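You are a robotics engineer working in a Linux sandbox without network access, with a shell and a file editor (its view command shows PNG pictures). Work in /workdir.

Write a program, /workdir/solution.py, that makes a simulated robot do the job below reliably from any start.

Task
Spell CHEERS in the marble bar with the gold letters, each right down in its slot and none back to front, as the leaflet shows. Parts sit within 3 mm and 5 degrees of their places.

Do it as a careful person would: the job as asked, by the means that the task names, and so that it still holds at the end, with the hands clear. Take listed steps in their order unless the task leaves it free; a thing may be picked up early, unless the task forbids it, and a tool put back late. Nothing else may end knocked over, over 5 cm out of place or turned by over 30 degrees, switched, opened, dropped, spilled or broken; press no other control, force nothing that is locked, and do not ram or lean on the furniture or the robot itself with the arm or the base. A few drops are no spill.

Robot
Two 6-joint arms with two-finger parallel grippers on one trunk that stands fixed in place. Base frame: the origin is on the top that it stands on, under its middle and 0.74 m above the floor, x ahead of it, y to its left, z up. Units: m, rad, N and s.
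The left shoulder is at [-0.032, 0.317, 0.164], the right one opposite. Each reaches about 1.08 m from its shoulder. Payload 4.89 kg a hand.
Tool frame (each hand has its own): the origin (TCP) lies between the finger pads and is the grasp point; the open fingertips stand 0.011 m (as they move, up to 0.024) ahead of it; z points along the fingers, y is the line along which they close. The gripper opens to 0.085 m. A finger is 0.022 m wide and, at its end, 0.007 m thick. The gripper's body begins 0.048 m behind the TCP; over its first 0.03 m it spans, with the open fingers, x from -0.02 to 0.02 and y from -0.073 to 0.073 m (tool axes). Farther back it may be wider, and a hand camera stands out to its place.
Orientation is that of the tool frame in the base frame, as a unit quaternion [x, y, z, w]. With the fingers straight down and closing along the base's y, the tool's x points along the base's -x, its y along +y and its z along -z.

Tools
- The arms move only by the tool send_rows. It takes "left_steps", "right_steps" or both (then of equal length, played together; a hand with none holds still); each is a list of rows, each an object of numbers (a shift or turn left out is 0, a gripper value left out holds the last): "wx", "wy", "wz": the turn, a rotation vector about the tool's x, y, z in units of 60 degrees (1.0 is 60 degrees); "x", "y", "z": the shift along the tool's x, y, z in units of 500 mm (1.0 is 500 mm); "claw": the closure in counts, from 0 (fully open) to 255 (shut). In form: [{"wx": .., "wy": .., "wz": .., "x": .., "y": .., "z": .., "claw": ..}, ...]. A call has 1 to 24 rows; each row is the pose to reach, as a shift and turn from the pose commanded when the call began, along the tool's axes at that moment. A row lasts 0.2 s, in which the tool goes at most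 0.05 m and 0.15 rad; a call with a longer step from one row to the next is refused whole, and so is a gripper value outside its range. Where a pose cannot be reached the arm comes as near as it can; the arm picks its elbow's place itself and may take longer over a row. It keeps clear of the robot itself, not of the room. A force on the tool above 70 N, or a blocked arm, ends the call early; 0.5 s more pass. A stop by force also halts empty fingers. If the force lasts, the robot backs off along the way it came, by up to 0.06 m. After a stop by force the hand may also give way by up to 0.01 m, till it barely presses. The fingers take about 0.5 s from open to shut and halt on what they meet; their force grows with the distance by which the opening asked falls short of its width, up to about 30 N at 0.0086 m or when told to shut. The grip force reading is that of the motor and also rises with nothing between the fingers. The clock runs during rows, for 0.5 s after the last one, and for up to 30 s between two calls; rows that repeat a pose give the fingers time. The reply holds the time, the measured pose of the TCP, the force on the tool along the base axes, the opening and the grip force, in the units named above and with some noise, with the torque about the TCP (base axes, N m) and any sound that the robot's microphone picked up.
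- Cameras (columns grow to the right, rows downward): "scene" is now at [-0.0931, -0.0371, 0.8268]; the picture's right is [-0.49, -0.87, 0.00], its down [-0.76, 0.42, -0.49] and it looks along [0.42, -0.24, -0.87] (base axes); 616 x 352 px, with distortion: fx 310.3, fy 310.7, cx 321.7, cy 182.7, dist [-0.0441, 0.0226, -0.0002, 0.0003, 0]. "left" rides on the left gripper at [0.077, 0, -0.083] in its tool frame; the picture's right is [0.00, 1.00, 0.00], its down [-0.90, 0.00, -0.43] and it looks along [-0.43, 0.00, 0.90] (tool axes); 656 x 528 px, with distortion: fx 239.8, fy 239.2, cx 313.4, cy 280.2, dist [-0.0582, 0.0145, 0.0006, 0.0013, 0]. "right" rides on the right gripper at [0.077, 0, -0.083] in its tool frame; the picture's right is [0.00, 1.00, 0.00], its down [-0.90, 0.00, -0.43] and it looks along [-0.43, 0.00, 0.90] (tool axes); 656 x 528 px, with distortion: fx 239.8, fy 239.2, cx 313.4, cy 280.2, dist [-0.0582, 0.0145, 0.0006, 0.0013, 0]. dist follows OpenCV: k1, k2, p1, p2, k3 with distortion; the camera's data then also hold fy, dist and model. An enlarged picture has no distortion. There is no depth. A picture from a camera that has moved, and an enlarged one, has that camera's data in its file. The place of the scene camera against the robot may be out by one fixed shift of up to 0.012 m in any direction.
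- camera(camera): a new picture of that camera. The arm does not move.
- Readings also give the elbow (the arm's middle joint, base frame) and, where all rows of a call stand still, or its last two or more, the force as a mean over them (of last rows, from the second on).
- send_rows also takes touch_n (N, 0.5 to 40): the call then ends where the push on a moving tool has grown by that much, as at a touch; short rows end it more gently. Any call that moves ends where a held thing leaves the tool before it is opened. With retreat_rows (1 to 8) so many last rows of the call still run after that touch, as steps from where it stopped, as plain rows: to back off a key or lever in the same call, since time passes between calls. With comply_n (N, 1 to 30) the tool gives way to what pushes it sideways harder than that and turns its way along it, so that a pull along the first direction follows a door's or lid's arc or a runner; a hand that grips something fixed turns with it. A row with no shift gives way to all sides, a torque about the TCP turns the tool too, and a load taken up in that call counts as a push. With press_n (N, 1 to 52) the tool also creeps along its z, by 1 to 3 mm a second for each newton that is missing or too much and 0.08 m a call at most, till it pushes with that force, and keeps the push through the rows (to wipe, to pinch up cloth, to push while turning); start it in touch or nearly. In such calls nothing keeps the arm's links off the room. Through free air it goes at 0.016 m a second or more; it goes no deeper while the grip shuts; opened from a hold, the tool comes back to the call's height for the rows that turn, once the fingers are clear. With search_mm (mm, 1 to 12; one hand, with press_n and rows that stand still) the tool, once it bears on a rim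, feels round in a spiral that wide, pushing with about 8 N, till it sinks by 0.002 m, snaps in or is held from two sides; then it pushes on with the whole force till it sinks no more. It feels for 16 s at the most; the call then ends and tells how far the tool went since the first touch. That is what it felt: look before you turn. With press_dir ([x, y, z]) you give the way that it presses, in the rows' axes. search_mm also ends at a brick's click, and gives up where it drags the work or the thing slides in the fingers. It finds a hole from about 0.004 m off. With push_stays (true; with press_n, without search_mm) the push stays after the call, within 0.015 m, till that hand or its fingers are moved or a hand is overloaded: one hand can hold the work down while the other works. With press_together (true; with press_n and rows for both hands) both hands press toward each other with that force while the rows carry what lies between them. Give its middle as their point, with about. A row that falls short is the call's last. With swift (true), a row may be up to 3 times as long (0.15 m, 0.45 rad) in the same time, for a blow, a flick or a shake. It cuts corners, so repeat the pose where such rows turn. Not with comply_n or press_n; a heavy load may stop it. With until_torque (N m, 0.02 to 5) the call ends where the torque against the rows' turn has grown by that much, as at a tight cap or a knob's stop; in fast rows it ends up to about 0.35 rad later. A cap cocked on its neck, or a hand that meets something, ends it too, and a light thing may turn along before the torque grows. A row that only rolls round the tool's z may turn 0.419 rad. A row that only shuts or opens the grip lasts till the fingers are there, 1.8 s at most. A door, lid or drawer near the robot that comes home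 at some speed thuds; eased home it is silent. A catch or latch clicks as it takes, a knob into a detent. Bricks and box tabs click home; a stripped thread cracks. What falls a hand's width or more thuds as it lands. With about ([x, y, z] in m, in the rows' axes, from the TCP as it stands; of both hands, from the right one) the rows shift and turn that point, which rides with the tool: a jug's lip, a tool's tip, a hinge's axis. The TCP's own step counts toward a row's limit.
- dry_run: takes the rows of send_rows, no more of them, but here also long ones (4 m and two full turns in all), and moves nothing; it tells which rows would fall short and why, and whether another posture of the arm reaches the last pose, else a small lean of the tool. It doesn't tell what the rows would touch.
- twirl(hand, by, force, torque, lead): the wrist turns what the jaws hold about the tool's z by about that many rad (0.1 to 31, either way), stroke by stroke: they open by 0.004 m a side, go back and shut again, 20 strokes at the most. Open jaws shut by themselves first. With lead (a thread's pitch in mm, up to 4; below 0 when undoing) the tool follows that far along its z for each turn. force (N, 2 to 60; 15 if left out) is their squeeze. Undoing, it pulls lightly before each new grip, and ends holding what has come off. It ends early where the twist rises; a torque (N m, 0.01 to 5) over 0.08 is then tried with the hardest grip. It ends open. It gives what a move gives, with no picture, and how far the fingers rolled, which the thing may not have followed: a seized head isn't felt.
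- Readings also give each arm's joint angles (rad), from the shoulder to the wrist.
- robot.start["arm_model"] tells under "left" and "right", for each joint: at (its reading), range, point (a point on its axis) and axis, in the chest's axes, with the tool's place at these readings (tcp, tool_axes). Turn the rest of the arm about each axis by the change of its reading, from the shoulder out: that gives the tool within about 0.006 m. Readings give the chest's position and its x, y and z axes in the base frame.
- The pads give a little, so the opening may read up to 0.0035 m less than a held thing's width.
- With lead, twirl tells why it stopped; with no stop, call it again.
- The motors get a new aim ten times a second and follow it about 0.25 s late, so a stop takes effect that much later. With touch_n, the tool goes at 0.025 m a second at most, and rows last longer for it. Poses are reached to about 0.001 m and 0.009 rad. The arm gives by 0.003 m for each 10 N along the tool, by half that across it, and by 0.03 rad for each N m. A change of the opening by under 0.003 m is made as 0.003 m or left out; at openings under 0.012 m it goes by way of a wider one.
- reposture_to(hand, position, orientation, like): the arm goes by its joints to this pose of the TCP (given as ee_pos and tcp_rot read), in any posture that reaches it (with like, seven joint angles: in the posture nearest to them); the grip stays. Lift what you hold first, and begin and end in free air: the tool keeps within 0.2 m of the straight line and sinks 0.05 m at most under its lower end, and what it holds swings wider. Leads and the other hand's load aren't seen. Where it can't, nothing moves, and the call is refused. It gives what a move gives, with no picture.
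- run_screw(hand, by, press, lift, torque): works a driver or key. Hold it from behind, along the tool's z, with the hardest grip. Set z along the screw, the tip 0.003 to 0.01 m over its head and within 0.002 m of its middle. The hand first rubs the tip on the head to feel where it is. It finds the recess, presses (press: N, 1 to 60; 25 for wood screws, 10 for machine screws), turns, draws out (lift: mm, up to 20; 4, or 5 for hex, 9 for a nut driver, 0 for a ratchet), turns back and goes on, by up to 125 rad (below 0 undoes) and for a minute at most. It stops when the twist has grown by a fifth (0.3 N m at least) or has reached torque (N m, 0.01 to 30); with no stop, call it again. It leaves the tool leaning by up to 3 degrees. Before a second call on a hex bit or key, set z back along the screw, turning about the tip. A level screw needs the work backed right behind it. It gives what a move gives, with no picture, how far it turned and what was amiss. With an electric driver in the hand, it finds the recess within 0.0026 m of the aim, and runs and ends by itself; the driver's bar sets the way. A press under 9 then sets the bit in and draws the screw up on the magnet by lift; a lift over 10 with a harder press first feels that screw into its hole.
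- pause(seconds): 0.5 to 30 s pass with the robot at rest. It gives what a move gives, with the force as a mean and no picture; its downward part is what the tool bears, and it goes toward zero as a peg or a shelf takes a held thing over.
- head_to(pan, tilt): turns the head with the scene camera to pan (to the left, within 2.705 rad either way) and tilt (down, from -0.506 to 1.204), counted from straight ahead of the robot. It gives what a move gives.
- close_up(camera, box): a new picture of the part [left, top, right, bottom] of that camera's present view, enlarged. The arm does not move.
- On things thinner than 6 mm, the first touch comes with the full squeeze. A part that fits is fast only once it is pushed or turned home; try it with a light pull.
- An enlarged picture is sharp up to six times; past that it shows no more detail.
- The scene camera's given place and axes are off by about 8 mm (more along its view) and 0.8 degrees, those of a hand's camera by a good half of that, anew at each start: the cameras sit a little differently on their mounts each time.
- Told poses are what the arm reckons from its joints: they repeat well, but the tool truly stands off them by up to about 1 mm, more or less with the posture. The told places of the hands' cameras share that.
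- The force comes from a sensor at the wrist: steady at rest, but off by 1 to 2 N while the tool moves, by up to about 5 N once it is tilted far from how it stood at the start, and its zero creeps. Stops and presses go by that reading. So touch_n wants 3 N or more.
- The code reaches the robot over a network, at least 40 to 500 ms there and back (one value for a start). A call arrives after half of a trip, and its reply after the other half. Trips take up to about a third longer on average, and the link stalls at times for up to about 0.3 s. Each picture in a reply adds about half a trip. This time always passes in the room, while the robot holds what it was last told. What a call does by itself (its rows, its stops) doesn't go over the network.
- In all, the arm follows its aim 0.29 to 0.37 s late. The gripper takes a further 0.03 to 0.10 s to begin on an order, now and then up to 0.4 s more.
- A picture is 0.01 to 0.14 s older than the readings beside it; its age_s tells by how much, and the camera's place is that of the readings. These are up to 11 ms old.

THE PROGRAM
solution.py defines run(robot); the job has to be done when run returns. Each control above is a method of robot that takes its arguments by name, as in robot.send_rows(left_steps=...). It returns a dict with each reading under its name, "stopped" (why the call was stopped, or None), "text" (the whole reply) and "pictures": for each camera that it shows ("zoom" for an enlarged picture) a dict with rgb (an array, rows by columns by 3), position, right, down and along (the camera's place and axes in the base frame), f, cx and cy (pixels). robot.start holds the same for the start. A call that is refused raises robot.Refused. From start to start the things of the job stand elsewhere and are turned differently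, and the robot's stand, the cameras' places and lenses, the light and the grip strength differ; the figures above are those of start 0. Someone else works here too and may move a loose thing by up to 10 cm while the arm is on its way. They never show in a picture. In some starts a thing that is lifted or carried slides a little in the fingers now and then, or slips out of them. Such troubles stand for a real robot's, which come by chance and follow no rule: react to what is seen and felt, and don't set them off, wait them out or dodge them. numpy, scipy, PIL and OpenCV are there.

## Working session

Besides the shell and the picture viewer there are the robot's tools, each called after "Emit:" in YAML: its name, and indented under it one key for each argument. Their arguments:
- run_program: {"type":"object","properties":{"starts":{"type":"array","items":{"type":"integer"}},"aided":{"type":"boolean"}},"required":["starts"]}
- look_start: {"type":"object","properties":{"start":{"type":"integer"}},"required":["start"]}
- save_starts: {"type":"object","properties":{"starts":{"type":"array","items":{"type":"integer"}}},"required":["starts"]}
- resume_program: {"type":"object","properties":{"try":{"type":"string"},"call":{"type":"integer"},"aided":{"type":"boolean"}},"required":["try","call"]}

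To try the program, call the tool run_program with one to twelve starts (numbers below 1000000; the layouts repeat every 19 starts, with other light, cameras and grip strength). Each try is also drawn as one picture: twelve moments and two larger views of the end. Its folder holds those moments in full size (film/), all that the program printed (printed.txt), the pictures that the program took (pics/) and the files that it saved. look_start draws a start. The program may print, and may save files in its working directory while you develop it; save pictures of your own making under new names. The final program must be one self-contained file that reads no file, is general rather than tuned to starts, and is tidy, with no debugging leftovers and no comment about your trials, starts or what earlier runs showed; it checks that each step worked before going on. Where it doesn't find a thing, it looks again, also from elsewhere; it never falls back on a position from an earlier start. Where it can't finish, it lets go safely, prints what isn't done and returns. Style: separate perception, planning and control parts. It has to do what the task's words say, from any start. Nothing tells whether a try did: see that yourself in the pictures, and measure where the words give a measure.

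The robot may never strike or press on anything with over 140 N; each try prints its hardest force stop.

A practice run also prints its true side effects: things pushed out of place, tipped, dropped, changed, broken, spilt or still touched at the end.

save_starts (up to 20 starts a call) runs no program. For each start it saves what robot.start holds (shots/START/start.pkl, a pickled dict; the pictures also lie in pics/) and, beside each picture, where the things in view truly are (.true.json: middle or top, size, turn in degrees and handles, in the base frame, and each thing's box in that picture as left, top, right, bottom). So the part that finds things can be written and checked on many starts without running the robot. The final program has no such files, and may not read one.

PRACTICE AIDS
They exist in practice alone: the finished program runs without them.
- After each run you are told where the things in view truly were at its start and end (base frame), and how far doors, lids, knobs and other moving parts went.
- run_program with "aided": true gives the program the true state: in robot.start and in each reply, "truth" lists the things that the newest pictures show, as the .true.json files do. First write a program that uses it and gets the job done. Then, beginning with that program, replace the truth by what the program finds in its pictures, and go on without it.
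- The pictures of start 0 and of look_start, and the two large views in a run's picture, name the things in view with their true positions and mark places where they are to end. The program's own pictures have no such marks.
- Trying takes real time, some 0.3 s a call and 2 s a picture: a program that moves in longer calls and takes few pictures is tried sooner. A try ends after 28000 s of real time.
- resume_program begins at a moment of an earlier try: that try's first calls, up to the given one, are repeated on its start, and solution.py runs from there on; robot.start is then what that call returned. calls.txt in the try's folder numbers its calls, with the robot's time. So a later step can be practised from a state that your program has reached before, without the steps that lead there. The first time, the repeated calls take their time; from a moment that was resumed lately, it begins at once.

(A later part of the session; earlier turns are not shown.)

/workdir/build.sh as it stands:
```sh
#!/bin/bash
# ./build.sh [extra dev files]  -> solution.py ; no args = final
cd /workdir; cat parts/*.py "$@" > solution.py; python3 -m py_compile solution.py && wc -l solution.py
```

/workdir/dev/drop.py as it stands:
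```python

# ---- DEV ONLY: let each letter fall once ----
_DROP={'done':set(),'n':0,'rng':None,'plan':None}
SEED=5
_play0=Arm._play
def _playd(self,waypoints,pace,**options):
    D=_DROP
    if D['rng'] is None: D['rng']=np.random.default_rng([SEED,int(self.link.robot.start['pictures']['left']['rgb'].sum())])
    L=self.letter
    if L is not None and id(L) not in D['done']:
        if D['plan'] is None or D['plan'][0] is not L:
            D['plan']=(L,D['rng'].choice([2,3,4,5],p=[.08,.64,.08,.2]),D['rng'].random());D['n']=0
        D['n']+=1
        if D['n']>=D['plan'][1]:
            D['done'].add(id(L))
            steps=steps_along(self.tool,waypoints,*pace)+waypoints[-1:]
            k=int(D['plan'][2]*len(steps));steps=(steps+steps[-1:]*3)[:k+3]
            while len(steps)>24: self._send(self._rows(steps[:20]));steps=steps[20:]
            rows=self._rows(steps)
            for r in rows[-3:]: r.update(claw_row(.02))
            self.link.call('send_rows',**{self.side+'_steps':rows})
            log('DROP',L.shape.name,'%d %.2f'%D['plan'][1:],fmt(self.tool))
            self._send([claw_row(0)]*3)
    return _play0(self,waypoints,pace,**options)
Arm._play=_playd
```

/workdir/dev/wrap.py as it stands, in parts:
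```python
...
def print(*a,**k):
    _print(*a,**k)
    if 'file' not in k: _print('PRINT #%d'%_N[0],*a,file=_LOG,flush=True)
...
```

```bash
cd /workdir && sed -n 331,570p parts/30_planning.py
```

```text
def foot_grips(place):
    """Grips that pinch the faces of a letter's foot from above, and leave its top free."""
    down = np.arctan2(place[2, 0], place[2, 2])
    for back, lean in itertools.product((0.008, 0.02, 0.034), down + np.array([0, 0.3, -0.3, 0.6, -0.6, 0.9, -0.9])):
        if np.cos(lean) < 0.6:
            middle = (back * np.sin(lean), 0, 0.001) if abs(np.sin(lean)) > 0.7 else (0, 0, -min(back, 0.014))
            for yaw in (np.pi, 0):
                yield Grip(pose(rot_y(lean) @ rot_z(yaw) @ DOWN, middle), THICKNESS, 0.026)


def crosswise_grips(place, lean, x, z, width):
    """The two grips that pinch a lying letter from side to side, with the fingertips low beside a point of it."""
    side = -np.sign(place[2, 1]) or 1.0
    ahead = np.array([0, side * np.cos(lean), np.sin(lean)])
    depth = THICKNESS / 2 - 0.002 - 0.011 * abs(ahead[2])
    for closing in np.outer((1, -1), (1, 0, 0)):
        tool = pose(np.column_stack([np.cross(closing, ahead), closing, ahead]), (x, side * depth, z))
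        yield Grip(tool @ shift(z=-fingertip(width)), width, width + 0.009)


def edge_grips(place):
    """Grips that pinch a lying letter across its tab or, less firmly, its foot, and leave the glyph free."""
    for lean in (0, 0.3, -0.3, 0.55):
        along = -0.003 - 0.011 / np.cos(lean) - max(0, -np.tan(lean)) * (THICKNESS - 0.005)
        yield from crosswise_grips(place, lean, 0, along, 2 * TAB_HALF)
    for lean in (0, 0.3, -0.3, 0.55, -0.5):
        yield from crosswise_grips(place, lean, 0, FOOT_HEIGHT / 2 + 0.004 * np.tan(lean), 2 * FOOT_HALF)


def glyph_grips(letter):
    """Grips that pinch a lying letter across its glyph, where it meets the middles of both pads."""
    x, _, z = letter.shape.edge_points.T
    for lean, level in itertools.product((0, 0.3, -0.3), (0.042, 0.058, 0.025, 0.069)):
        met, beside = (x[np.abs(z - level) < half] for half in (0.006, 0.014))
        if np.ptp(beside) < np.ptp(met) + 0.003:
            middle = (met.min() + met.max()) / 2
            yield from crosswise_grips(letter.pose, lean, middle, level + 0.004 * np.tan(lean), np.ptp(met))


def can_pinch(room, place, grip, margin=0.0015):
    """Whether the hand can come at this grip on a thing at a place, and lift it."""
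    tool = place @ grip.pose
    path = [tool @ shift(z=-back) for back in (0, APPROACH / 2, APPROACH, 0)] + [shift(z=0.05) @ tool]
    return room.allows(path, grip.opening, margin)


def can_put_in(room, slot, grip, play):
    """Whether a letter that is held by this grip can go into a slot, even if it turns a little in the fingers."""
    return all(can_pinch(room, slot, grip._replace(pose=grip.pose @ pose(rot_y(angle)))) for angle in {0, play, -play})


def ways_to_take(scene, letter, slot):
    """An arm's chain, a grip to pick the letter up with, and whether that grip also serves to put it in its slot.

    The right arm stands by the rack, so it had best do the putting in, and the left one the helping.
    """
    rooms = [scene.room(chain, without=letter) for chain in scene.chains]
    for room, play, grip in itertools.product(rooms[::-1], (0.25, 0), face_grips(letter.shape)):
        if can_pinch(room, letter.pose, grip) and can_put_in(room, slot, grip, play):
            yield room.chain, grip, True
    for room, grip in itertools.product(rooms, [*foot_grips(letter.pose), *edge_grips(letter.pose)]):
        if can_pinch(room, letter.pose, grip):
            if next(meetings(scene, room.chain, letter, inverse(grip.pose), slot), None) is not None:
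                yield room.chain, grip, False


def ways_to_lay(scene, letter):
    """An arm's chain, a grip on an awkwardly lying letter, and poses to lay it in so that its tab can be pinched."""
    rooms = [scene.room(chain, without=letter) for chain in scene.chains]
    lane = at_height(bar_goal(scene), THICKNESS / 2) @ shift(y=LANE / 2)
    flat = pose(rot_x(np.copysign(np.pi / 2, letter.pose[2, 1]))) @ shift(z=-0.03)
    places = [lane @ pose(rot_z(way * np.pi / 2), (x, y, 0)) @ flat
              for y in (0.003, 0.012) for x in (0.08, 0, 0.14, -0.06) for way in (1, -1)]
    places = [place for place in places if np.any(np.greater(gap(place, letter.pose), (0.03, 0.2)))
              and can_pinch(rooms[0], place, next(edge_grips(place)))]
    for room, grip in itertools.product(rooms, [*glyph_grips(letter), *edge_grips(letter.pose)]):
        if can_pinch(room, letter.pose, grip):
            reached = [place for place in places if can_pinch(room, place, grip)]
            if reached:
                yield room.chain, grip, reached


def resting_poses(scene, tool, hold, shape):
    """Poses of a hand that bring its letter down on the table between the bar and the rack, the upright ones first."""
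    tilt = np.cross(tool[:3, 2], -UP)
    lane = at_height(scene.row, 0) @ shift(y=-LANE / 2 + 0.008)
    spots = sorted(apply(lane, np.outer(np.linspace(-0.5, 0.1, 7), (scene.row_length, 0, 0))),
                   key=lambda spot: np.linalg.norm(spot - tool[:3, 3]))
    for share, swing, spot in itertools.product((1, 0.5, 0), (0, np.pi / 2, -np.pi / 2), spots):
        rotation = rot_z(swing) @ turn(share * tilt) @ tool[:3, :3]
        skin = apply(pose(rotation) @ hold, shape.skin)
        yield pose(rotation, spot - (*skin.mean(axis=0)[:2], skin[:, 2].min()))


def pushing_places(letter, direction):
    """Poses just clear of the letter from which the shut fingers push it this way, the most central first."""
    points = hand_points(0)[hand_points(0)[:, 2] > -0.03]
    margins = np.where(points[:, 2] > fingertip(0) - 0.007, 0.003, 0.0005)
    middle = apply(letter.pose, letter.shape.core.mean(axis=0))
    frame = pose(rot_z(np.arctan2(direction[1], direction[0])), middle * (1, 1, 0))
    leans = sorted(itertools.product((0, 0.35, -0.35, 0.7, -0.7), (0, 0.35, -0.35, 0.7, -0.7, 1), [0]),
                   key=np.linalg.norm)
    steps = np.outer(np.arange(-0.08, 0.06, 0.003), direction)
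    for aside, lean, level, yaw in itertools.product(sorted(np.linspace(-0.04, 0.04, 11), key=abs), leans,
                                                     (0, BAR_SIZE[2]), (0, np.pi / 2)):
        tool = frame @ pose(turn(lean) @ rot_z(yaw) @ DOWN, (0, aside, level + 0.006 + 0.006 * np.linalg.norm(lean)))
        tool = tool @ shift(z=-fingertip(0))
        swept = apply(inverse(letter.pose), apply(tool, points) + steps[:, None])
        distances = letter.shape.distance(swept.reshape(-1, 3)).reshape(len(steps), -1)
        clear = np.all(distances > margins, axis=1)
        for k in np.flatnonzero(clear[:-1] & ~clear[1:])[::-1]:
            if distances[k:k + 6].min() < -0.003:
                yield from (shift(*steps[k]) @ tool @ pose(rot_z(roll)) for roll in (0, np.pi))


def shoves(scene, letter):
    """Ways to push a letter into the open, the best first: an arm's chain, and the hand's first and last pose."""
    rooms = [scene.room(chain, without=letter) for chain in scene.chains]
    skin = apply(letter.pose, letter.shape.skin)
    lane = apply(bar_goal(scene), (0, LANE / 2, 0))
    grips = [*face_grips(letter.shape), *foot_grips(letter.pose), *edge_grips(letter.pose), *glyph_grips(letter)]

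    def space(step):
        return min(block_distance(rooms[0].blocks, skin + step), base_distance(scene.chains, skin + step), 0.02)

    def cost(step):
        middle = letter.middle + step
        astray = max(np.linalg.norm(middle - lane), 0.12)
        cramped = max(0.15 - base_distance(scene.chains, middle[None]), 0)
        return 0.1 * np.linalg.norm(step) + 0.15 * astray + 0.8 * cramped - space(step)

    def outside(step):
        """How far the letter gets beyond the part of the table that the rack and the robot stand on."""
        (along, across, _), base = apply(inverse(scene.row), [letter.middle + step, scene.chains[0].base])
        return max(abs(along) - scene.row_length / 2 - 0.06, base[1] - across, 0)

    def possible(step):
        return (outside(step) <= outside(0)
                and min(space(share * step) for share in np.linspace(0, 1, 8)) > min(space(0), 0) - 0.001)

    def pinchable(step):
        places = [shift(*step + error * unit(step)) @ letter.pose for error in (0.008, -0.008)]
        return any(all(room.fits_hand(place @ grip.pose, grip.opening) and can_pinch(room, place, grip)
                       for place in places) for room in rooms for grip in grips)

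    @functools.cache
    def starts(angle):
        return [(room, start) for start in pushing_places(letter, rot_z(angle)[:, 0]) for room in rooms
                if room.fits_hand(start, 0) and room.allows([start, start @ shift(z=-APPROACH)], 0, 0.002)]

    pushes = [(angle, length * rot_z(angle)[:, 0])
              for angle in heading(scene.row) + np.arange(16) * np.pi / 8 for length in (0.03, 0.06, 0.09, 0.12, 0.16)]
    pushes = sorted((push for push in pushes if possible(push[1])), key=lambda push: cost(push[1]))
    for angle, step in itertools.chain((push for push in pushes if starts(push[0]) and pinchable(push[1])), pushes):
        for room, start in starts(angle)[:40]:
            end = shift(*step + 0.006 * unit(step)) @ start
            if room.allows(steps_between(start, end, 0.01, 1), 0, 0.002):
                yield room.chain, start, end


def taking_grips(scene, taker, letter, slot):
    """The grips with which an arm can put the letter in its slot, those with some play first."""
    room = scene.room(taker, without=letter)
    grips = [grip for grip in face_grips(letter.shape) if can_put_in(room, slot, grip, 0)]
    return sorted(grips, key=lambda grip: not can_put_in(room, slot, grip, 0.25))


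def meetings(scene, giver, letter, hold, slot):
    """Poses of the letter at which one hand can hold it out to the other."""
    taker = scene.partner(giver)
    giving_room = scene.room(giver, without=letter)
    for grip in taking_grips(scene, taker, letter, slot):
        # The hands come in like the arms of a V.
        down, across = unit(grip.pose[:3, 2] + hold[2, :3]), unit(grip.pose[:3, 2] - hold[2, :3])
        for swing, rise, along in itertools.product((0, 0.5, -0.5), (0.19, 0.24), (-0.12, 0.0, -0.22)):
            towards = rot_z(swing) @ unit(giver.base - taker.base)
            rotation = (np.column_stack([towards, np.cross(-UP, towards), -UP])
                        @ np.array([across, np.cross(down, across), down]))
            middle = (giver.base + taker.base) / 2 + along * unit(scene.chains[0].base - scene.chains[1].base)
            middle += rise * UP - (apply(inverse(scene.row), middle)[1] + 0.06) * scene.row[:3, 1]
            place = pose(rotation, middle) @ shift(z=-0.03)
            tool = place @ inverse(hold)
            if giving_room.allows([tool, tool @ shift(z=-APPROACH)], 0.06, 0.015):
                posture = Posture(giver, giver.solve(tool), tool, 0.04)
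                if can_pinch(scene.room(taker, posture, letter), place, grip, 0.004):
                    yield place


def bar_goal(scene):
    """Where the bar lies well: along the rack, with room beside it and its last slot clear of the right arm."""
    goal = at_height(scene.row @ shift(y=-LANE), BAR_SIZE[2])
    along, across, _ = apply(inverse(goal), scene.chains[-1].base)
    return goal @ shift(x=along - np.sqrt(max(0.18 ** 2 - across ** 2, 0)) - SLOT_PLACES[-1])


def bar_lies_well(scene):
    slots = [slot_pose(scene.bar, index)[:3, 3] for index in scene.free]
    along, across, _ = apply(inverse(bar_goal(scene)), slots).T
    return np.abs(across).max() < 0.025 and abs(along[-1] - SLOT_PLACES[scene.free[-1]]) < 0.01


def dragged(bar, index, targets):
    """The bar's poses as one of its slots is drawn through these points and the rest trails."""
    trail = 0.3 * np.sign(-SLOT_PLACES[index])
    poses = [bar]
    for step in steps_along(pose(None, slot_pose(bar, index)[:3, 3]), [pose(None, t) for t in targets], 0.01, 1):
        held = slot_pose(poses[-1], index)
        aside = apply(inverse(held), step[:3, 3])[1]
        poses.append(pose(rot_z(heading(held) - aside / trail), step[:3, 3]) @ shift(x=-SLOT_PLACES[index]))
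    return poses


def bar_drags(scene):
    """Ways to slide the bar towards its goal, the best first: a slot, a loose grip on its wall, the bar's poses."""
    goal = bar_goal(scene)
    outline = box_points((*-BAR_SIZE[:2] / 2, -0.01), (*BAR_SIZE[:2] / 2, -0.01), 0.02)
    wall = (BAR_SIZE[1] - SLOT_SIZE[1]) / 2

    def miss(bar):
        return sum(gap(slot_pose(bar, index), slot_pose(goal, index))[0] for index in (0, -1))

    drags = []
    for index, straight in itertools.product(scene.free, (0, 0.3, 0.6, 0.9)):
        start, end = slot_pose(scene.bar, index)[:3, 3], slot_pose(goal, index)[:3, 3]
        poses = dragged(scene.bar, index, [start + straight * goal[:3, 0] * (goal[:3, 0] @ (end - start)), end])
        points = np.vstack([apply(place, outline) for place in poses[1:]])
        room = min(block_distance([scene.rack_block()], points), base_distance(scene.chains, points) + 0.015, 0.003)
        if miss(poses[-1]) < miss(scene.bar) - 0.005:
            drags.append((miss(poses[-1]) - 10 * room - 0.3 * abs(SLOT_PLACES[index]), index, poses))
    for _, index, poses in sorted(drags, key=lambda drag: drag[0]):
        for side, yaw in itertools.product((-1, 1), (np.pi, 0)):
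            middle = (SLOT_PLACES[index], side * (BAR_SIZE[1] - wall) / 2, fingertip(wall) - 0.0075)
            yield index, Grip(pose(rot_z(yaw) @ DOWN, middle), wall, wall + 0.005), poses
```

```bash
cd /workdir && sed -n 1,330p parts/40_control.py
```

```text
# ======================================================================
# Control
# ======================================================================

# Paces: the most that one row shifts and turns.
FREE, CARRYING, SLOW, GENTLE, FEELING = (0.04, 0.13), (0.025, 0.1), (0.015, 0.06), (0.008, 0.04), (0.005, 0.04)
PARKING = {"left": 0.0, "right": -2.75}  # The way that an idle arm faces.
SLIDE = 0.025                # The room that is left for a carried letter to slide down in the fingers.
HOVER = TAB_LENGTH + 0.015   # The height over its slot at which a letter is lined up.
BESIDE = ((0, 0.056, 0.045), (0.04, 0.056, 0.045), (0, 0.075, 0.045), (0, 0.04, 0.14))  # Where it waits before that.
SEARCH = (0, -0.0015, 0.0015, 0, -0.003, 0.003)  # How far to the side of where it was seen a slot is tried.
ATTEMPTS = 15


class Link:
    """The robot, and its latest readings."""

    def __init__(self, robot):
        self.robot = robot
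        self.readings = dict(robot.start)

    def call(self, name, **arguments):
        try:
            reply = getattr(self.robot, name)(**arguments)
        except self.robot.Refused as refusal:
            raise Trouble(f"the robot refused {name}: {refusal}") from refusal
        self.readings.update(reply)
        return reply


def claw_row(opening):
    return {"claw": round(np.interp(opening, (0, 0.018, 0.0356, 0.0525, WIDEST), (255, 200, 150, 100, 0)))}


class Arm:
    """One arm with its gripper and its camera."""

    def __init__(self, link, side):
        start = link.robot.start
        self.link, self.side = link, side
        chest = pose(np.array(start["chest axes"]).T, start["chest position"])
        self.chain = Chain(start["arm_model"][side], chest, PARKING[side])
        self.partner = None
        self.camera = Camera(start["pictures"][side])
        self.pinched = None  # The width that the fingers are shut on.
        self.letter = None   # What it holds,
        self.hold = None     # and that letter's pose in the tool's frame.

    def reading(self, name):
        return np.array(self.link.readings[f"{self.side}_{name}"], float)

    @property
    def tool(self):
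        return pose(Rotation.from_quat(self.reading("tcp_rot")).as_matrix(), self.reading("ee_pos"))

    @property
    def joints(self):
        return self.reading("joint angles")[self.chain.used]

    @property
    def opening(self):
        return float(self.reading("gripper_width"))

    @property
    def posture(self):
        return Posture(self.chain, self.joints, self.tool, self.opening)

    def load(self, slide=SLIDE):
        """Points on the held letter in the tool's frame, as it is and as it may slide."""
        if self.letter is None:
            return None
        skin = apply(self.hold, self.letter.shape.skin)
        return np.vstack([skin, skin[::2] + (0, 0, slide)])

    def follow_letter(self):
        """Keep the held letter's pose up to date, and notice if it is gone."""
        letter = self.letter
        if letter is None:
            return
        letter.pose = self.tool @ self.hold
        if self.opening < self.pinched - 0.006:
            self.letter = None
            letter.pose = pose(None, letter.middle * (1, 1, 0)) @ pose(rot_x(np.pi / 2))
            raise Trouble(f"the letter {letter.shape.name} slipped out of the fingers")

    def _rows(self, poses):
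        tool, vector, rows = self.tool, np.zeros(3), []
        for place in poses:
            short = rotation_between(tool, place)
            long = short * (1 - 2 * np.pi / max(np.linalg.norm(short), 1e-9))
            vector = min(short, long, key=lambda way: np.linalg.norm(way - vector))
            row = np.r_[apply(inverse(tool), place[:3, 3]) / 0.5, vector / (np.pi / 3)]
            rows.append(dict(zip(("x", "y", "z", "wx", "wy", "wz"), map(float, row))))
        return rows

    def _send(self, rows, **options):
        """Send rows; returns why they were stopped, if they were."""
        stopped = self.link.call("send_rows", **{f"{self.side}_steps": rows}, **options)["stopped"]
        self.follow_letter()
        self.partner.follow_letter()
        return stopped

    def _play(self, waypoints, pace, **options):
        """Go through waypoints; returns why the hand stopped short, if it did."""
        steps = steps_along(self.tool, waypoints, *pace) + waypoints[-1:]
        for first in range(0, len(steps), 24):
            part = steps[first:first + 24]
            stopped = self._send(self._rows(part), **options)
            if stopped or gap(self.tool, part[-1])[0] > 0.01:
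                return stopped or "out of reach"
        return None

    def move(self, waypoints, pace=None):
        stopped = self._play(waypoints, pace or (FREE if self.letter is None else CARRYING))
        if stopped:
            raise Trouble(f"the {self.side} arm did not get there: {stopped}")

    def settle(self, goal):
        """Go to a near pose, and take out what the arm misses it by."""
        for _ in range(3):
            distance, angle = gap(self.tool, goal)
            if distance < 0.0003 and angle < 0.004:
                return
            self.move([goal], SLOW)

    def feel(self, goal, force):
        """Go slowly towards a pose; returns whether the hand met something on the way."""
        return self._play([goal], FEELING, touch_n=force) is not None

    def press_down(self, force):
        """Push down, and give way to the sides."""
        down = [float(part) for part in -self.tool[2, :3]]
        self._send([{"x": 0.0}] * 8, press_n=force, press_dir=down, comply_n=2)

    def open_to(self, opening):
        """Open the fingers; a grip is eased first, so that they do not spring apart."""
        ease = [claw_row(self.opening - 0.001)] * 2 if self.pinched else []
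        self.letter = self.pinched = None
        self._send(ease + [claw_row(opening)] * 2)

    def pinch(self, width):
        """Squeeze with the full force, and check that something of this width is between the fingers."""
        self.pinched = width
        self._send([claw_row(width - 0.01 if width > 0.022 else 0)] * 3)
        if abs(self.opening - width) > 0.004:
            raise Trouble(f"the fingers shut to {self.opening:.3f} m instead of {width:.3f} m")

    def withdraw(self):
        """Draw the hand back along its fingers; most of the way will do."""
        goal = self.tool @ shift(z=-APPROACH)
        stopped = self._play([goal], SLOW)
        if gap(self.tool, goal)[0] > APPROACH / 2:
            raise Trouble(f"the {self.side} hand could not draw back: {stopped}")

    def travel(self, room, goal, detours=(), onward=()):
        """Go to a pose by a clear way that the robot allows, as it does the onward poses; returns whether it went."""
        ways = routes(room, self.tool, self.joints, goal, self.opening, self.load(), detours)
        for waypoints in itertools.islice(ways, 6):
            rows = self._rows([*waypoints, *onward])
            verdict = self.link.call("dry_run", **{f"{self.side}_steps": rows})["text"]
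            if "fall short" not in verdict:
                self.move(waypoints)
                return True
            if "no clear posture" in verdict:
                break
        return False

    def _view(self, picture):
        view = View(picture, self.camera)
        view.discount(np.vstack([self.posture.limbs[:25], self.partner.posture.limbs[:-2],
                                 self.chain.column(), self.partner.chain.column()]), LIMB_RADIUS + 0.015)
        hands = np.vstack([self.posture.hand, self.partner.posture.hand])
        view.discount(hands[np.linalg.norm(hands - view.pose[:3, 3], axis=1) > 0.065], 0.007)
        return view

    def look(self):
        return self._view(self.link.call("camera", camera=self.side)["pictures"][self.side])

    def look_closely(self, wide, points):
        """An enlarged picture of the part of a view that shows these points."""
        pixels = np.clip(wide.project(points), 0, wide.size)
        low, high = pixels.min(axis=0), pixels.max(axis=0)
        half = np.clip(((high - low) / wide.size).max() * 0.55, 1 / 12, 1 / 2) * wide.size
        middle = np.clip((low + high) / 2, half, wide.size - half)
        box = [int(value) for value in np.r_[middle - half, middle + half]]
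        view = self._view(self.link.call("close_up", camera=self.side, box=box)["pictures"]["zoom"])
        view.told_pose[:3, 3] = wide.told_pose[:3, 3]
        return view


def letter_bounds(place, margin):
    half = np.array([FOOT_HALF, THICKNESS / 2]) + margin
    return apply(place, box_points((*-half, -TAB_LENGTH - margin), (*half, LETTER_HEIGHT + margin), 1.0))


class Job:
    """The steps of spelling the word."""

    def __init__(self, robot):
        link = Link(robot)
        self.arms = [Arm(link, side) for side in ("left", "right")]
        self.arms[0].partner, self.arms[1].partner = self.arms[::-1]
        self.scene = Scene([arm.chain for arm in self.arms])
        self.tried = []  # The poses in which the present letter has been pinched, pushed or held out.

    # ------------------------------------------------------------ the arms

    def room(self, arm):
        return self.scene.room(arm.chain, arm.partner.posture, without=arm.letter)

    def park(self, arm):
        """Fold the arm out of the way: at its parking place, or else as near to it as it can turn."""
        chain = arm.chain
        for azimuth in np.linspace(PARKING[arm.side], arm.joints[0] * chain.axes[0, 2], 6):
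            goal = chain.forward(chain.facing(azimuth))[0]
            if gap(arm.tool, goal)[0] < 0.02 or arm.travel(self.room(arm), goal):
                return
        raise Trouble(f"the {arm.side} arm has no clear way to its parking place")

    def use(self, arm):
        """Get an arm ready to work alone."""
        self.park(arm.partner)
        if not arm.camera.calibrated:
            self.calibrate(arm, [])

    def look_from(self, arm, viewpoints, points=None):
        """A view from the first of these poses that the arm can go to and that shows the points, or None."""
        room = self.room(arm)
        for goal in viewpoints:
            if (room.allows([goal], arm.opening, 0.012, arm.load())
                    and (points is None or room.in_sight(goal, points)) and arm.travel(room, goal)):
                return arm.look()
        return None

    def put_down(self, arm, wanted=()):
        """Lower the held letter to the table and let it go: at a wanted pose of the hand, or else where it can be."""
        room = self.room(arm)
        others = (goal for goal in resting_poses(self.scene, arm.tool, arm.hold, arm.letter.shape)
                  if room.allows([shift(z=0.002) @ goal], arm.opening + 0.012, 0.001, arm.load(0)))
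        for goal in itertools.islice(itertools.chain(wanted, others), 30):
            if arm.travel(room, shift(z=APPROACH) @ goal, onward=[goal]):
                arm.move([shift(z=SLIDE) @ goal], GENTLE)
                break
        else:
            goal = shift(z=-apply(arm.tool, arm.load(0))[:, 2].min()) @ arm.tool
        arm.feel(goal, 4)
        arm.open_to(arm.opening + 0.012)
        arm.withdraw()

    def stand_clear(self, arm):
        """Open an empty hand that is shut, and draw it back from whatever it is close to."""
        if arm.pinched:
            arm.open_to(max(arm.opening + 0.005, 0.02))
        if self.room(arm).clearance(arm.tool, arm.joints, arm.opening) < 0.01:
            arm.withdraw()

    def back_off(self):
        """Let go of everything safely, draw the hands back and park them."""
        empty = sorted((arm for arm in self.arms if arm.letter is None), key=lambda arm: -arm.tool[2, 3])
        laden = [arm for arm in self.arms if arm.letter is not None]
        for step, arm in [*itertools.product((self.stand_clear, self.park), empty),
                          *itertools.product((self.put_down, self.park), laden)]:
            with reported():
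                step(arm)

    # ---------------------------------------------------------- the survey

    def survey(self):
        """Find the bar and the row of letters from above, and calibrate the first camera."""
        scene, arm = self.scene, self.arms[0]
        for hand in self.arms:
            hand.move([at_height(hand.tool, max(hand.tool[2, 3], HEADROOM + 0.05))])
        self.park(arm.partner)
        views, row = [], None
        for x, y in ((0.33, -0.25), (0.17, -0.25), (0.25, 0.05), (0.25, -0.38), (0.45, 0.0), (0.45, -0.3)):
            views += filter(None, [self.look_from(arm, [viewpoint(np.array([x, y, 0]), HEADROOM + 0.13, 0)])])
            scene.bar, row = (find_bar(views, scene.spelt), find_row(views)) if views else (None, None)
            if scene.bar is not None and row is not None:
                break
        else:
            raise Trouble("the bar or the letters could not be found")
        scene.row, scene.row_length = row
        views = self.calibrate(arm, views)
        scene.row, scene.row_length = find_row(views) or row

    def calibrate(self, arm, views):
        """Look at the slots from several sides to learn how the camera sits on the hand."""
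        scene = self.scene
        for attempt in range(3):
            if attempt or not views:
                views = [self.locate_bar(arm)]
            targets = [slot_pose(scene.bar, index)[:3, 3] for index in sorted(scene.free, key=lambda k: abs(k - 2.4))]
            for yaw, lean in ((1.4, 0.0), (0.0, 0.45), (-1.4, 0.0)):
                views += filter(None, [self.look_from(arm, (viewpoint(target, distance, yaw, lean)
                                                            for distance in (0.24, 0.3) for target in targets))])
            scene.bar, _ = fit_bar(views, scene.bar, scene.free, calibrate=True)
            if len(views) > 2 and all(max(fit_bar([view], scene.bar, scene.free)[1].values()) > 0.7 for view in views):
                arm.camera.calibrated = True
                return views
            arm.camera.mount_error = np.eye(4)
        raise Trouble(f"the {arm.side} camera could not be calibrated")

    def read_rack(self):
        """Look at the faces of the letters in the rack, and tell which is which."""
        scene = self.scene
        views = []
        for arm, shares in zip(self.arms, ((-0.33, 0, 0.33), (0.36, 0.15, -0.2))):
            self.use(arm)
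            for share in shares:
                part = scene.row @ shift(x=share * scene.row_length)
                points = apply(part, box_points((-0.1, 0, 0), (0.1, 0, LETTER_HEIGHT), 0.1))
                wide = self.look_from(arm, face_viewpoints(part, (0.27, 0.36)), points)
                if wide is not None:
                    views += [wide, arm.look_closely(wide, points)]
            places = letter_places(views, scene.row, scene.row_length) if views else []
            read = [recognise(views, place, STANDING) for place in places]
            names = [letter.shape.name for letter, share, lead in read if share > 0.6 and lead > 0.04]
            if all(names.count(name) >= WORD.count(name) for name in WORD):
                scene.letters = [letter for letter, _, _ in read]
                return
        raise Trouble("not all of the word's letters were seen in the rack")

    # ------------------------------------------------------------- the bar

    def track_bar(self, view, needed):
        """Refit the bar in a view; returns whether the needed slot is still where it was, or nearly."""
        bar, seen = fit_bar([view], self.scene.bar, self.scene.free)
        if seen[needed] < 0.5:
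```

```bash
cd /workdir && sed -n 331,645p parts/40_control.py
```

```text
            return False
        self.scene.move_bar(bar)
        return True

    def locate_bar(self, arm):
        """Find the bar afresh from above; returns the view that showed it."""
        scene = self.scene
        middle = (slot_pose(scene.bar, scene.free[0]) + slot_pose(scene.bar, scene.free[-1]))[:3, 3] / 2
        for offset in ((0.03, 0, 0), (0.1, 0.1, 0), (0, -0.1, 0), (0.12, -0.1, 0), (0, 0.12, 0)):
            view = self.look_from(arm, (viewpoint(middle + offset, distance, yaw)
                                        for distance in (0.32, 0.4) for yaw in (0, 0.8, -0.8)))
            bar = view and find_bar([view], scene.spelt)
            if bar is not None:
                scene.move_bar(bar)
                return view
        raise Trouble("the bar could not be found")

    def fetch_bar(self):
        """Slide the bar to where the hands reach all of its free slots, or as near to there as it will go."""
        for _ in range(5):
            if bar_lies_well(self.scene) or not self.drag_bar():
                return

    def drag_bar(self):
        """Put a finger in a slot and one beside the bar, and draw it along; returns whether there was a way to."""
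        scene = self.scene
        for arm, (index, grip, poses) in itertools.product(self.arms, bar_drags(scene)):
            path = [place @ grip.pose for place in [poses[0] @ shift(z=APPROACH), *poses]]
            if arm.letter is None and scene.room(arm.chain, with_bar=False).allows(path, grip.opening, 0.003):
                self.use(arm)
                arm.open_to(grip.opening)
                if arm.travel(self.room(arm), path[0], onward=path[1:2]):
                    break
        else:
            return False
        if self.track_bar(arm.look(), index):
            goal = scene.bar @ grip.pose
            arm.settle(shift(z=0.012) @ goal)
            arm.feel(goal, 6)
            if arm.tool[2, 3] < goal[2, 3] + 0.0025:
                arm.move([place @ inverse(poses[0]) @ arm.tool for place in poses[1:]], GENTLE)
                scene.move_bar(poses[-1])
            arm.withdraw()
        self.locate_bar(arm)
        return True

    # ------------------------------------------------- picking a letter up

    def find(self, letter):
        """Look for a letter that is no longer where it was: first round its last place, then along the rack."""
        scene = self.scene
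        lane = [apply(scene.row, (share * scene.row_length, -0.08, 0)) for share in (0, -0.45, 0.45)]
        for target in np.array([letter.middle, *lane]) * (1, 1, 0):
            arm = min(self.arms, key=lambda arm: abs(np.linalg.norm(arm.chain.base - target) - 0.45))
            self.use(arm)
            points = box_points(target - (0.03, 0.03, 0), target + (0.03, 0.03, 0), 0.06)
            views = list(filter(None, (self.look_from(arm, side, points) for side in viewpoints_round(target))))
            bar = find_bar(views, scene.spelt)
            if bar is not None:
                scene.move_bar(bar)
            views = [view.blank_out(scene.others(letter)) for view in views]
            lumps = gold_lumps(views, target)[:3] if len(views) > 1 else []
            fits = [find_loose(views, letter.shape, middle) for middle in lumps]
            place, evidence = max(fits, key=lambda fit: fit[1], default=(None, 0))
            if evidence > 0.5:
                letter.pose = place
                return
        raise Trouble(f"the letter {letter.shape.name} could not be found")

    def approach(self, arm, letter, grip):
        """Bring the open hand before a grip on the letter; returns whether there was a way."""
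        goal = letter.pose @ grip.pose
        arm.open_to(grip.opening)
        return arm.travel(self.room(arm), goal @ shift(z=-APPROACH), onward=[goal])

    def close_on(self, arm, letter, grip):
        """Look at the letter from before the grip, then go in and pinch it."""
        floor = floor_under(letter.pose)
        views = [arm.look().blank_out(self.scene.others(letter))]
        spread = SEEN_EDGE_ON if grip.width == THICKNESS else LYING
        letter.pose = fit_letter(views, letter.shape, letter.pose, spread, floor)
        if overlap(views, letter.shape, letter.pose, floor)[1] < 0.4:
            raise Trouble(f"the letter {letter.shape.name} is not where it was")
        goal = letter.pose @ grip.pose
        arm.settle(goal @ shift(z=-0.05))
        if not arm.feel(goal, 6):
            arm.settle(goal)
        elif gap(arm.tool, goal)[0] > 0.004:
            raise Trouble(f"the fingers met something beside the letter {letter.shape.name}")
        arm.pinch(grip.width)

    def pick_up(self, letter, ways):
        """Pinch and lift the letter in the first of these ways that is open and not yet tried.

        Returns the arm and the way's purpose, or None twice.
        """
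        for chain, grip, purpose in ways:
            arm = self.arms[self.scene.chains.index(chain)]
            if self.untried(letter.pose @ grip.pose):
                self.use(arm)
                if self.approach(arm, letter, grip):
                    self.tried.append(letter.pose @ grip.pose)
                    self.close_on(arm, letter, grip)
                    arm.letter, arm.hold = letter, inverse(arm.tool) @ letter.pose
                    arm.move([shift(z=0.024) @ arm.tool], GENTLE)
                    arm.move([shift(z=0.028) @ arm.tool])
                    return arm, purpose
        return None, None

    def untried(self, place):
        return all(np.any(np.greater(gap(place, earlier), (0.005, 0.15))) for earlier in self.tried)

    def lay_straight(self, letter):
        """Lay an awkwardly lying letter along the bar; returns whether there was a way to pinch it."""
        arm, places = self.pick_up(letter, ways_to_lay(self.scene, letter))
        if arm is None:
            return False
        self.put_down(arm, [place @ inverse(arm.hold) for place in places])
        return True

    def shove(self, letter):
        """Push a letter that cannot be pinched out into the open; returns whether there was a way to."""
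        ways = (way for way in shoves(self.scene, letter) if self.untried(way[1]))
        for chain, start, end in itertools.islice(ways, 30):
            arm = self.arms[self.scene.chains.index(chain)]
            self.use(arm)
            arm.open_to(0)
            if arm.travel(self.room(arm), start @ shift(z=-APPROACH), onward=[start, end]):
                self.tried.append(start)
                arm.feel(start, 4)
                first = arm.tool
                arm.feel(at_height(end, first[2, 3]), 8)
                letter.pose = shift(*(arm.tool - first)[:3, 3]) @ letter.pose
                arm.withdraw()
                return True
        return False

    def hand_over(self, giver, slot):
        """Hold the letter out to the other hand, which takes it by the top; returns that arm."""
        scene, letter, taker = self.scene, giver.letter, giver.partner
        for _ in range(3):
            self.park(taker)
            places = itertools.islice(filter(self.untried, meetings(scene, giver.chain, letter, giver.hold, slot)), 12)
            place = next((each for each in places if giver.travel(self.room(giver), each @ inverse(giver.hold))), None)
            if place is None:
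                break
            self.tried.append(place)
            sides = (self.look_from(taker, side, letter.middle[None]) for side in viewpoints_round(letter.middle))
            self.measure_hold(giver, [*itertools.islice(filter(None, sides), 3), giver.look()])
            room = scene.room(taker.chain, giver.posture, letter)
            for grip in taking_grips(scene, taker.chain, letter, slot):
                if can_pinch(room, letter.pose, grip) and self.approach(taker, letter, grip):
                    self.close_on(taker, letter, grip)
                    giver.open_to(giver.opening + 0.012)
                    taker.letter, taker.hold = letter, inverse(grip.pose)
                    giver.withdraw()
                    self.park(giver)
                    return taker
        raise Trouble("the hands found no way to meet")

    # ------------------------------------------------- putting a letter in

    def measure_hold(self, arm, views, floor=-1.0):
        letter = arm.letter
        views = [view.blank_out(self.scene.others(letter)) for view in views]
        hold, share = find_in_hand(views, letter.shape, arm.tool, arm.hold, floor)
        if share < 0.6:
            raise Trouble(f"the letter {letter.shape.name} could not be made out in the fingers")
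        arm.hold, letter.pose = hold, arm.tool @ hold

    def bring(self, arm, index):
        """Carry the letter to beside its slot, and measure both there; returns the other hand's view of them."""
        scene = self.scene
        for _ in range(3):
            slot = slot_pose(scene.bar, index)
            beside = [slot @ shift(*offset) @ inverse(arm.hold) for offset in BESIDE]
            if not any(arm.travel(self.room(arm), goal, lanes(scene.row, arm.tool, goal)) for goal in beside):
                raise Trouble("there is no clear way to the slot")
            own = arm.look()
            if self.track_bar(own, index):
                break
            self.locate_bar(arm)
            self.fetch_bar()
            self.use(arm)
        else:
            raise Trouble("the slot could not be seen")
        points = np.vstack([letter_bounds(place, 0)[::2] for place in (arm.letter.pose, slot)])
        seated = slot @ inverse(arm.hold)
        joints = arm.chain.solve(seated, arm.joints)
        if joints is None:
            raise Trouble(f"the letter {arm.letter.shape.name} cannot be turned upright as it is held")
        room = scene.room(arm.partner.chain, Posture(arm.chain, joints, seated, arm.opening))
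        viewpoints = (goal for goal in face_viewpoints(slot @ pose(rot_z(np.pi)), (0.42, 0.48, 0.36))
                      if room.allows([goal], arm.partner.opening, 0.012))
        watch = self.look_from(arm.partner, viewpoints, points)
        if watch is None:
            raise Trouble("the other hand cannot see the slot")
        self.measure_hold(arm, [arm.look_closely(own, letter_bounds(arm.letter.pose, 0.012)),
                                arm.partner.look_closely(watch, letter_bounds(arm.letter.pose, 0.025))])
        return watch

    def look_at_slot(self, watcher, watch, index):
        slot = slot_pose(self.scene.bar, index)
        return watcher.look_closely(watch, np.vstack([letter_bounds(slot @ shift(z=z), 0.008) for z in (0.008, HOVER)]))

    def line_up(self, arm, watch, index):
        """Hold the letter upright just over its slot; returns whether the other hand's camera finds it so."""
        scene = self.scene
        slot = slot_pose(scene.bar, index)
        aside = apply(inverse(slot), arm.letter.pose[:3, 3])[:2]
        upright, over = (slot @ shift(*offset, HOVER) @ inverse(arm.hold) for offset in (aside, (0, 0)))
        path = steps_between(upright, over, 0.01, 0.1)
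        if not self.room(arm).allows(path, arm.opening, 0.0, arm.load(0), arm.joints):
            raise Trouble(f"there is no room to put the letter {arm.letter.shape.name} in as it is held")
        arm.move([upright])
        if arm.feel(over, 6):
            arm.move([upright @ shift(z=-0.02)], GENTLE)
        view = self.look_at_slot(arm.partner, watch, index)
        bar, seen = fit_bar([view], scene.bar, [index])
        if seen[index] > 0.4:  # Both hands are to take the slot for one and the same point.
            for each in (view, watch):
                each.told_pose[:3, 3] += (slot - slot_pose(bar, index))[:3, 3]
        self.measure_hold(arm, [view])
        distance, angle = gap(arm.letter.pose, slot @ shift(z=HOVER))
        return distance < 0.006 and angle < 0.06

    def lower(self, arm, watch, index):
        """Lower the lined-up letter into its slot; returns whether it went right down, or else draws it out again."""
        slot = slot_pose(self.scene.bar, index)
        arm.settle(slot @ shift(z=TAB_LENGTH + 0.005) @ inverse(arm.hold))
        arm.feel(slot @ shift(z=-0.004) @ inverse(arm.hold), 5)
        if arm.letter.pose[2, 3] > slot[2, 3] + 0.0015:
            arm.press_down(8)
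        self.measure_hold(arm, [self.look_at_slot(arm.partner, watch, index)], slot[2, 3])
        distance, angle = gap(arm.letter.pose, slot)
        if distance < 0.004 and angle < 0.07:
            return True
        arm.move([shift(z=slot[2, 3] + HOVER - arm.letter.pose[2, 3]) @ arm.tool], GENTLE)
        return False

    def put_in(self, arm, index):
        """Put the held letter into its slot, let go, and check how it sits."""
        letter = arm.letter
        watch = self.bring(arm, index)
        bar = self.scene.bar
        for aside in SEARCH:
            self.scene.move_bar(bar @ shift(y=aside))
            if any(self.line_up(arm, watch, index) for _ in range(3)) and self.lower(arm, watch, index):
                break
        else:
            raise Trouble(f"the letter {letter.shape.name} would not go into its slot")
        arm.open_to(THICKNESS + 0.016)
        arm.withdraw()
        slot = slot_pose(self.scene.bar, index)
        seen, share, _ = recognise([self.look_at_slot(arm.partner, watch, index)], slot, SEATED)
        distance, angle = gap(seen.pose, slot)
        if seen.shape is not letter.shape or share < 0.7 or distance > 0.0025 or angle > 0.06:
            raise Trouble(f"the letter {letter.shape.name} does not sit well")
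        letter.pose = slot
        self.scene.spelt[index] = letter

    # ------------------------------------------------------------ the word

    def set_letter(self, index):
        """Put the right letter into a slot; after a mishap, look for it and try again."""
        scene = self.scene
        spare = [letter for letter in scene.letters if letter not in scene.spelt.values()]
        letter = min((letter for letter in spare if letter.shape.name == WORD[index]),
                     key=lambda letter: (letter.handled, gap(letter.pose, slot_pose(scene.bar, index))[0]))
        self.tried = []
        for _ in range(ATTEMPTS):
            if letter.handled:
                self.back_off()
                self.find(letter)
            letter.handled = True
            with reported():
                self.fetch_bar()
                slot = slot_pose(scene.bar, index)
                arm, direct = self.pick_up(letter, ways_to_take(scene, letter, slot))
                if arm is not None:
                    return self.put_in(arm if direct else self.hand_over(arm, slot), index)
                if not (self.lay_straight(letter) or self.shove(letter)):
                    break
        raise Trouble(f"the letter {letter.shape.name} could not be got into its slot")

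    def spell(self):
        self.survey()
        self.fetch_bar()
        self.read_rack()
        for arm in self.arms:
            self.use(arm)
        for _ in range(2):  # A letter that was out of reach may be less so once the others are out of the rack.
            for index in self.scene.free:
                with reported():
                    self.set_letter(index)
                if index not in self.scene.spelt:
                    self.back_off()

    def finish(self):
        """Leave the hands empty and clear, and say what is not done."""
        self.back_off()
        for index in self.scene.free:
            print(f"Not done: the letter {WORD[index]} is not in slot {index + 1}.")


def run(robot):
    job = Job(robot)
    with reported():
        job.spell()
    job.finish()
```

```bash
cd /workdir && ./build.sh dev/wrap.py dev/drop.py && python3 -c "print([s%19 for s in (341,343,346,365,373)])" && cat dev/sum.sh
```

```text
2004 solution.py
[18, 1, 4, 4, 12]
#!/bin/bash
for d in runs/$1*; do echo "== $d $(tail -1 $d/log.txt)"; grep -E "DROP|PRINT|  find #|shove #|lay_straight #|hand_over #|put_down|approach #|lower #.*False|passed its limit|Traceback" $d/log.txt | awk '/approach #/{if(!p)next} /DROP|PRINT/{p=1} /approach #.*True/{if(/0.0 56.0/)p=0} {print}' | sed -E "s/^ +//; s/ mid \[[^]]*\]//; s/\{'yaw': //; s/'tilt': //; s/-> None //; s/\[J //; s/\.[0-9] / /g; s/\.[0-9]\)/)/g; s/Trouble: //" | cut -c1-${2:-150}; done
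```

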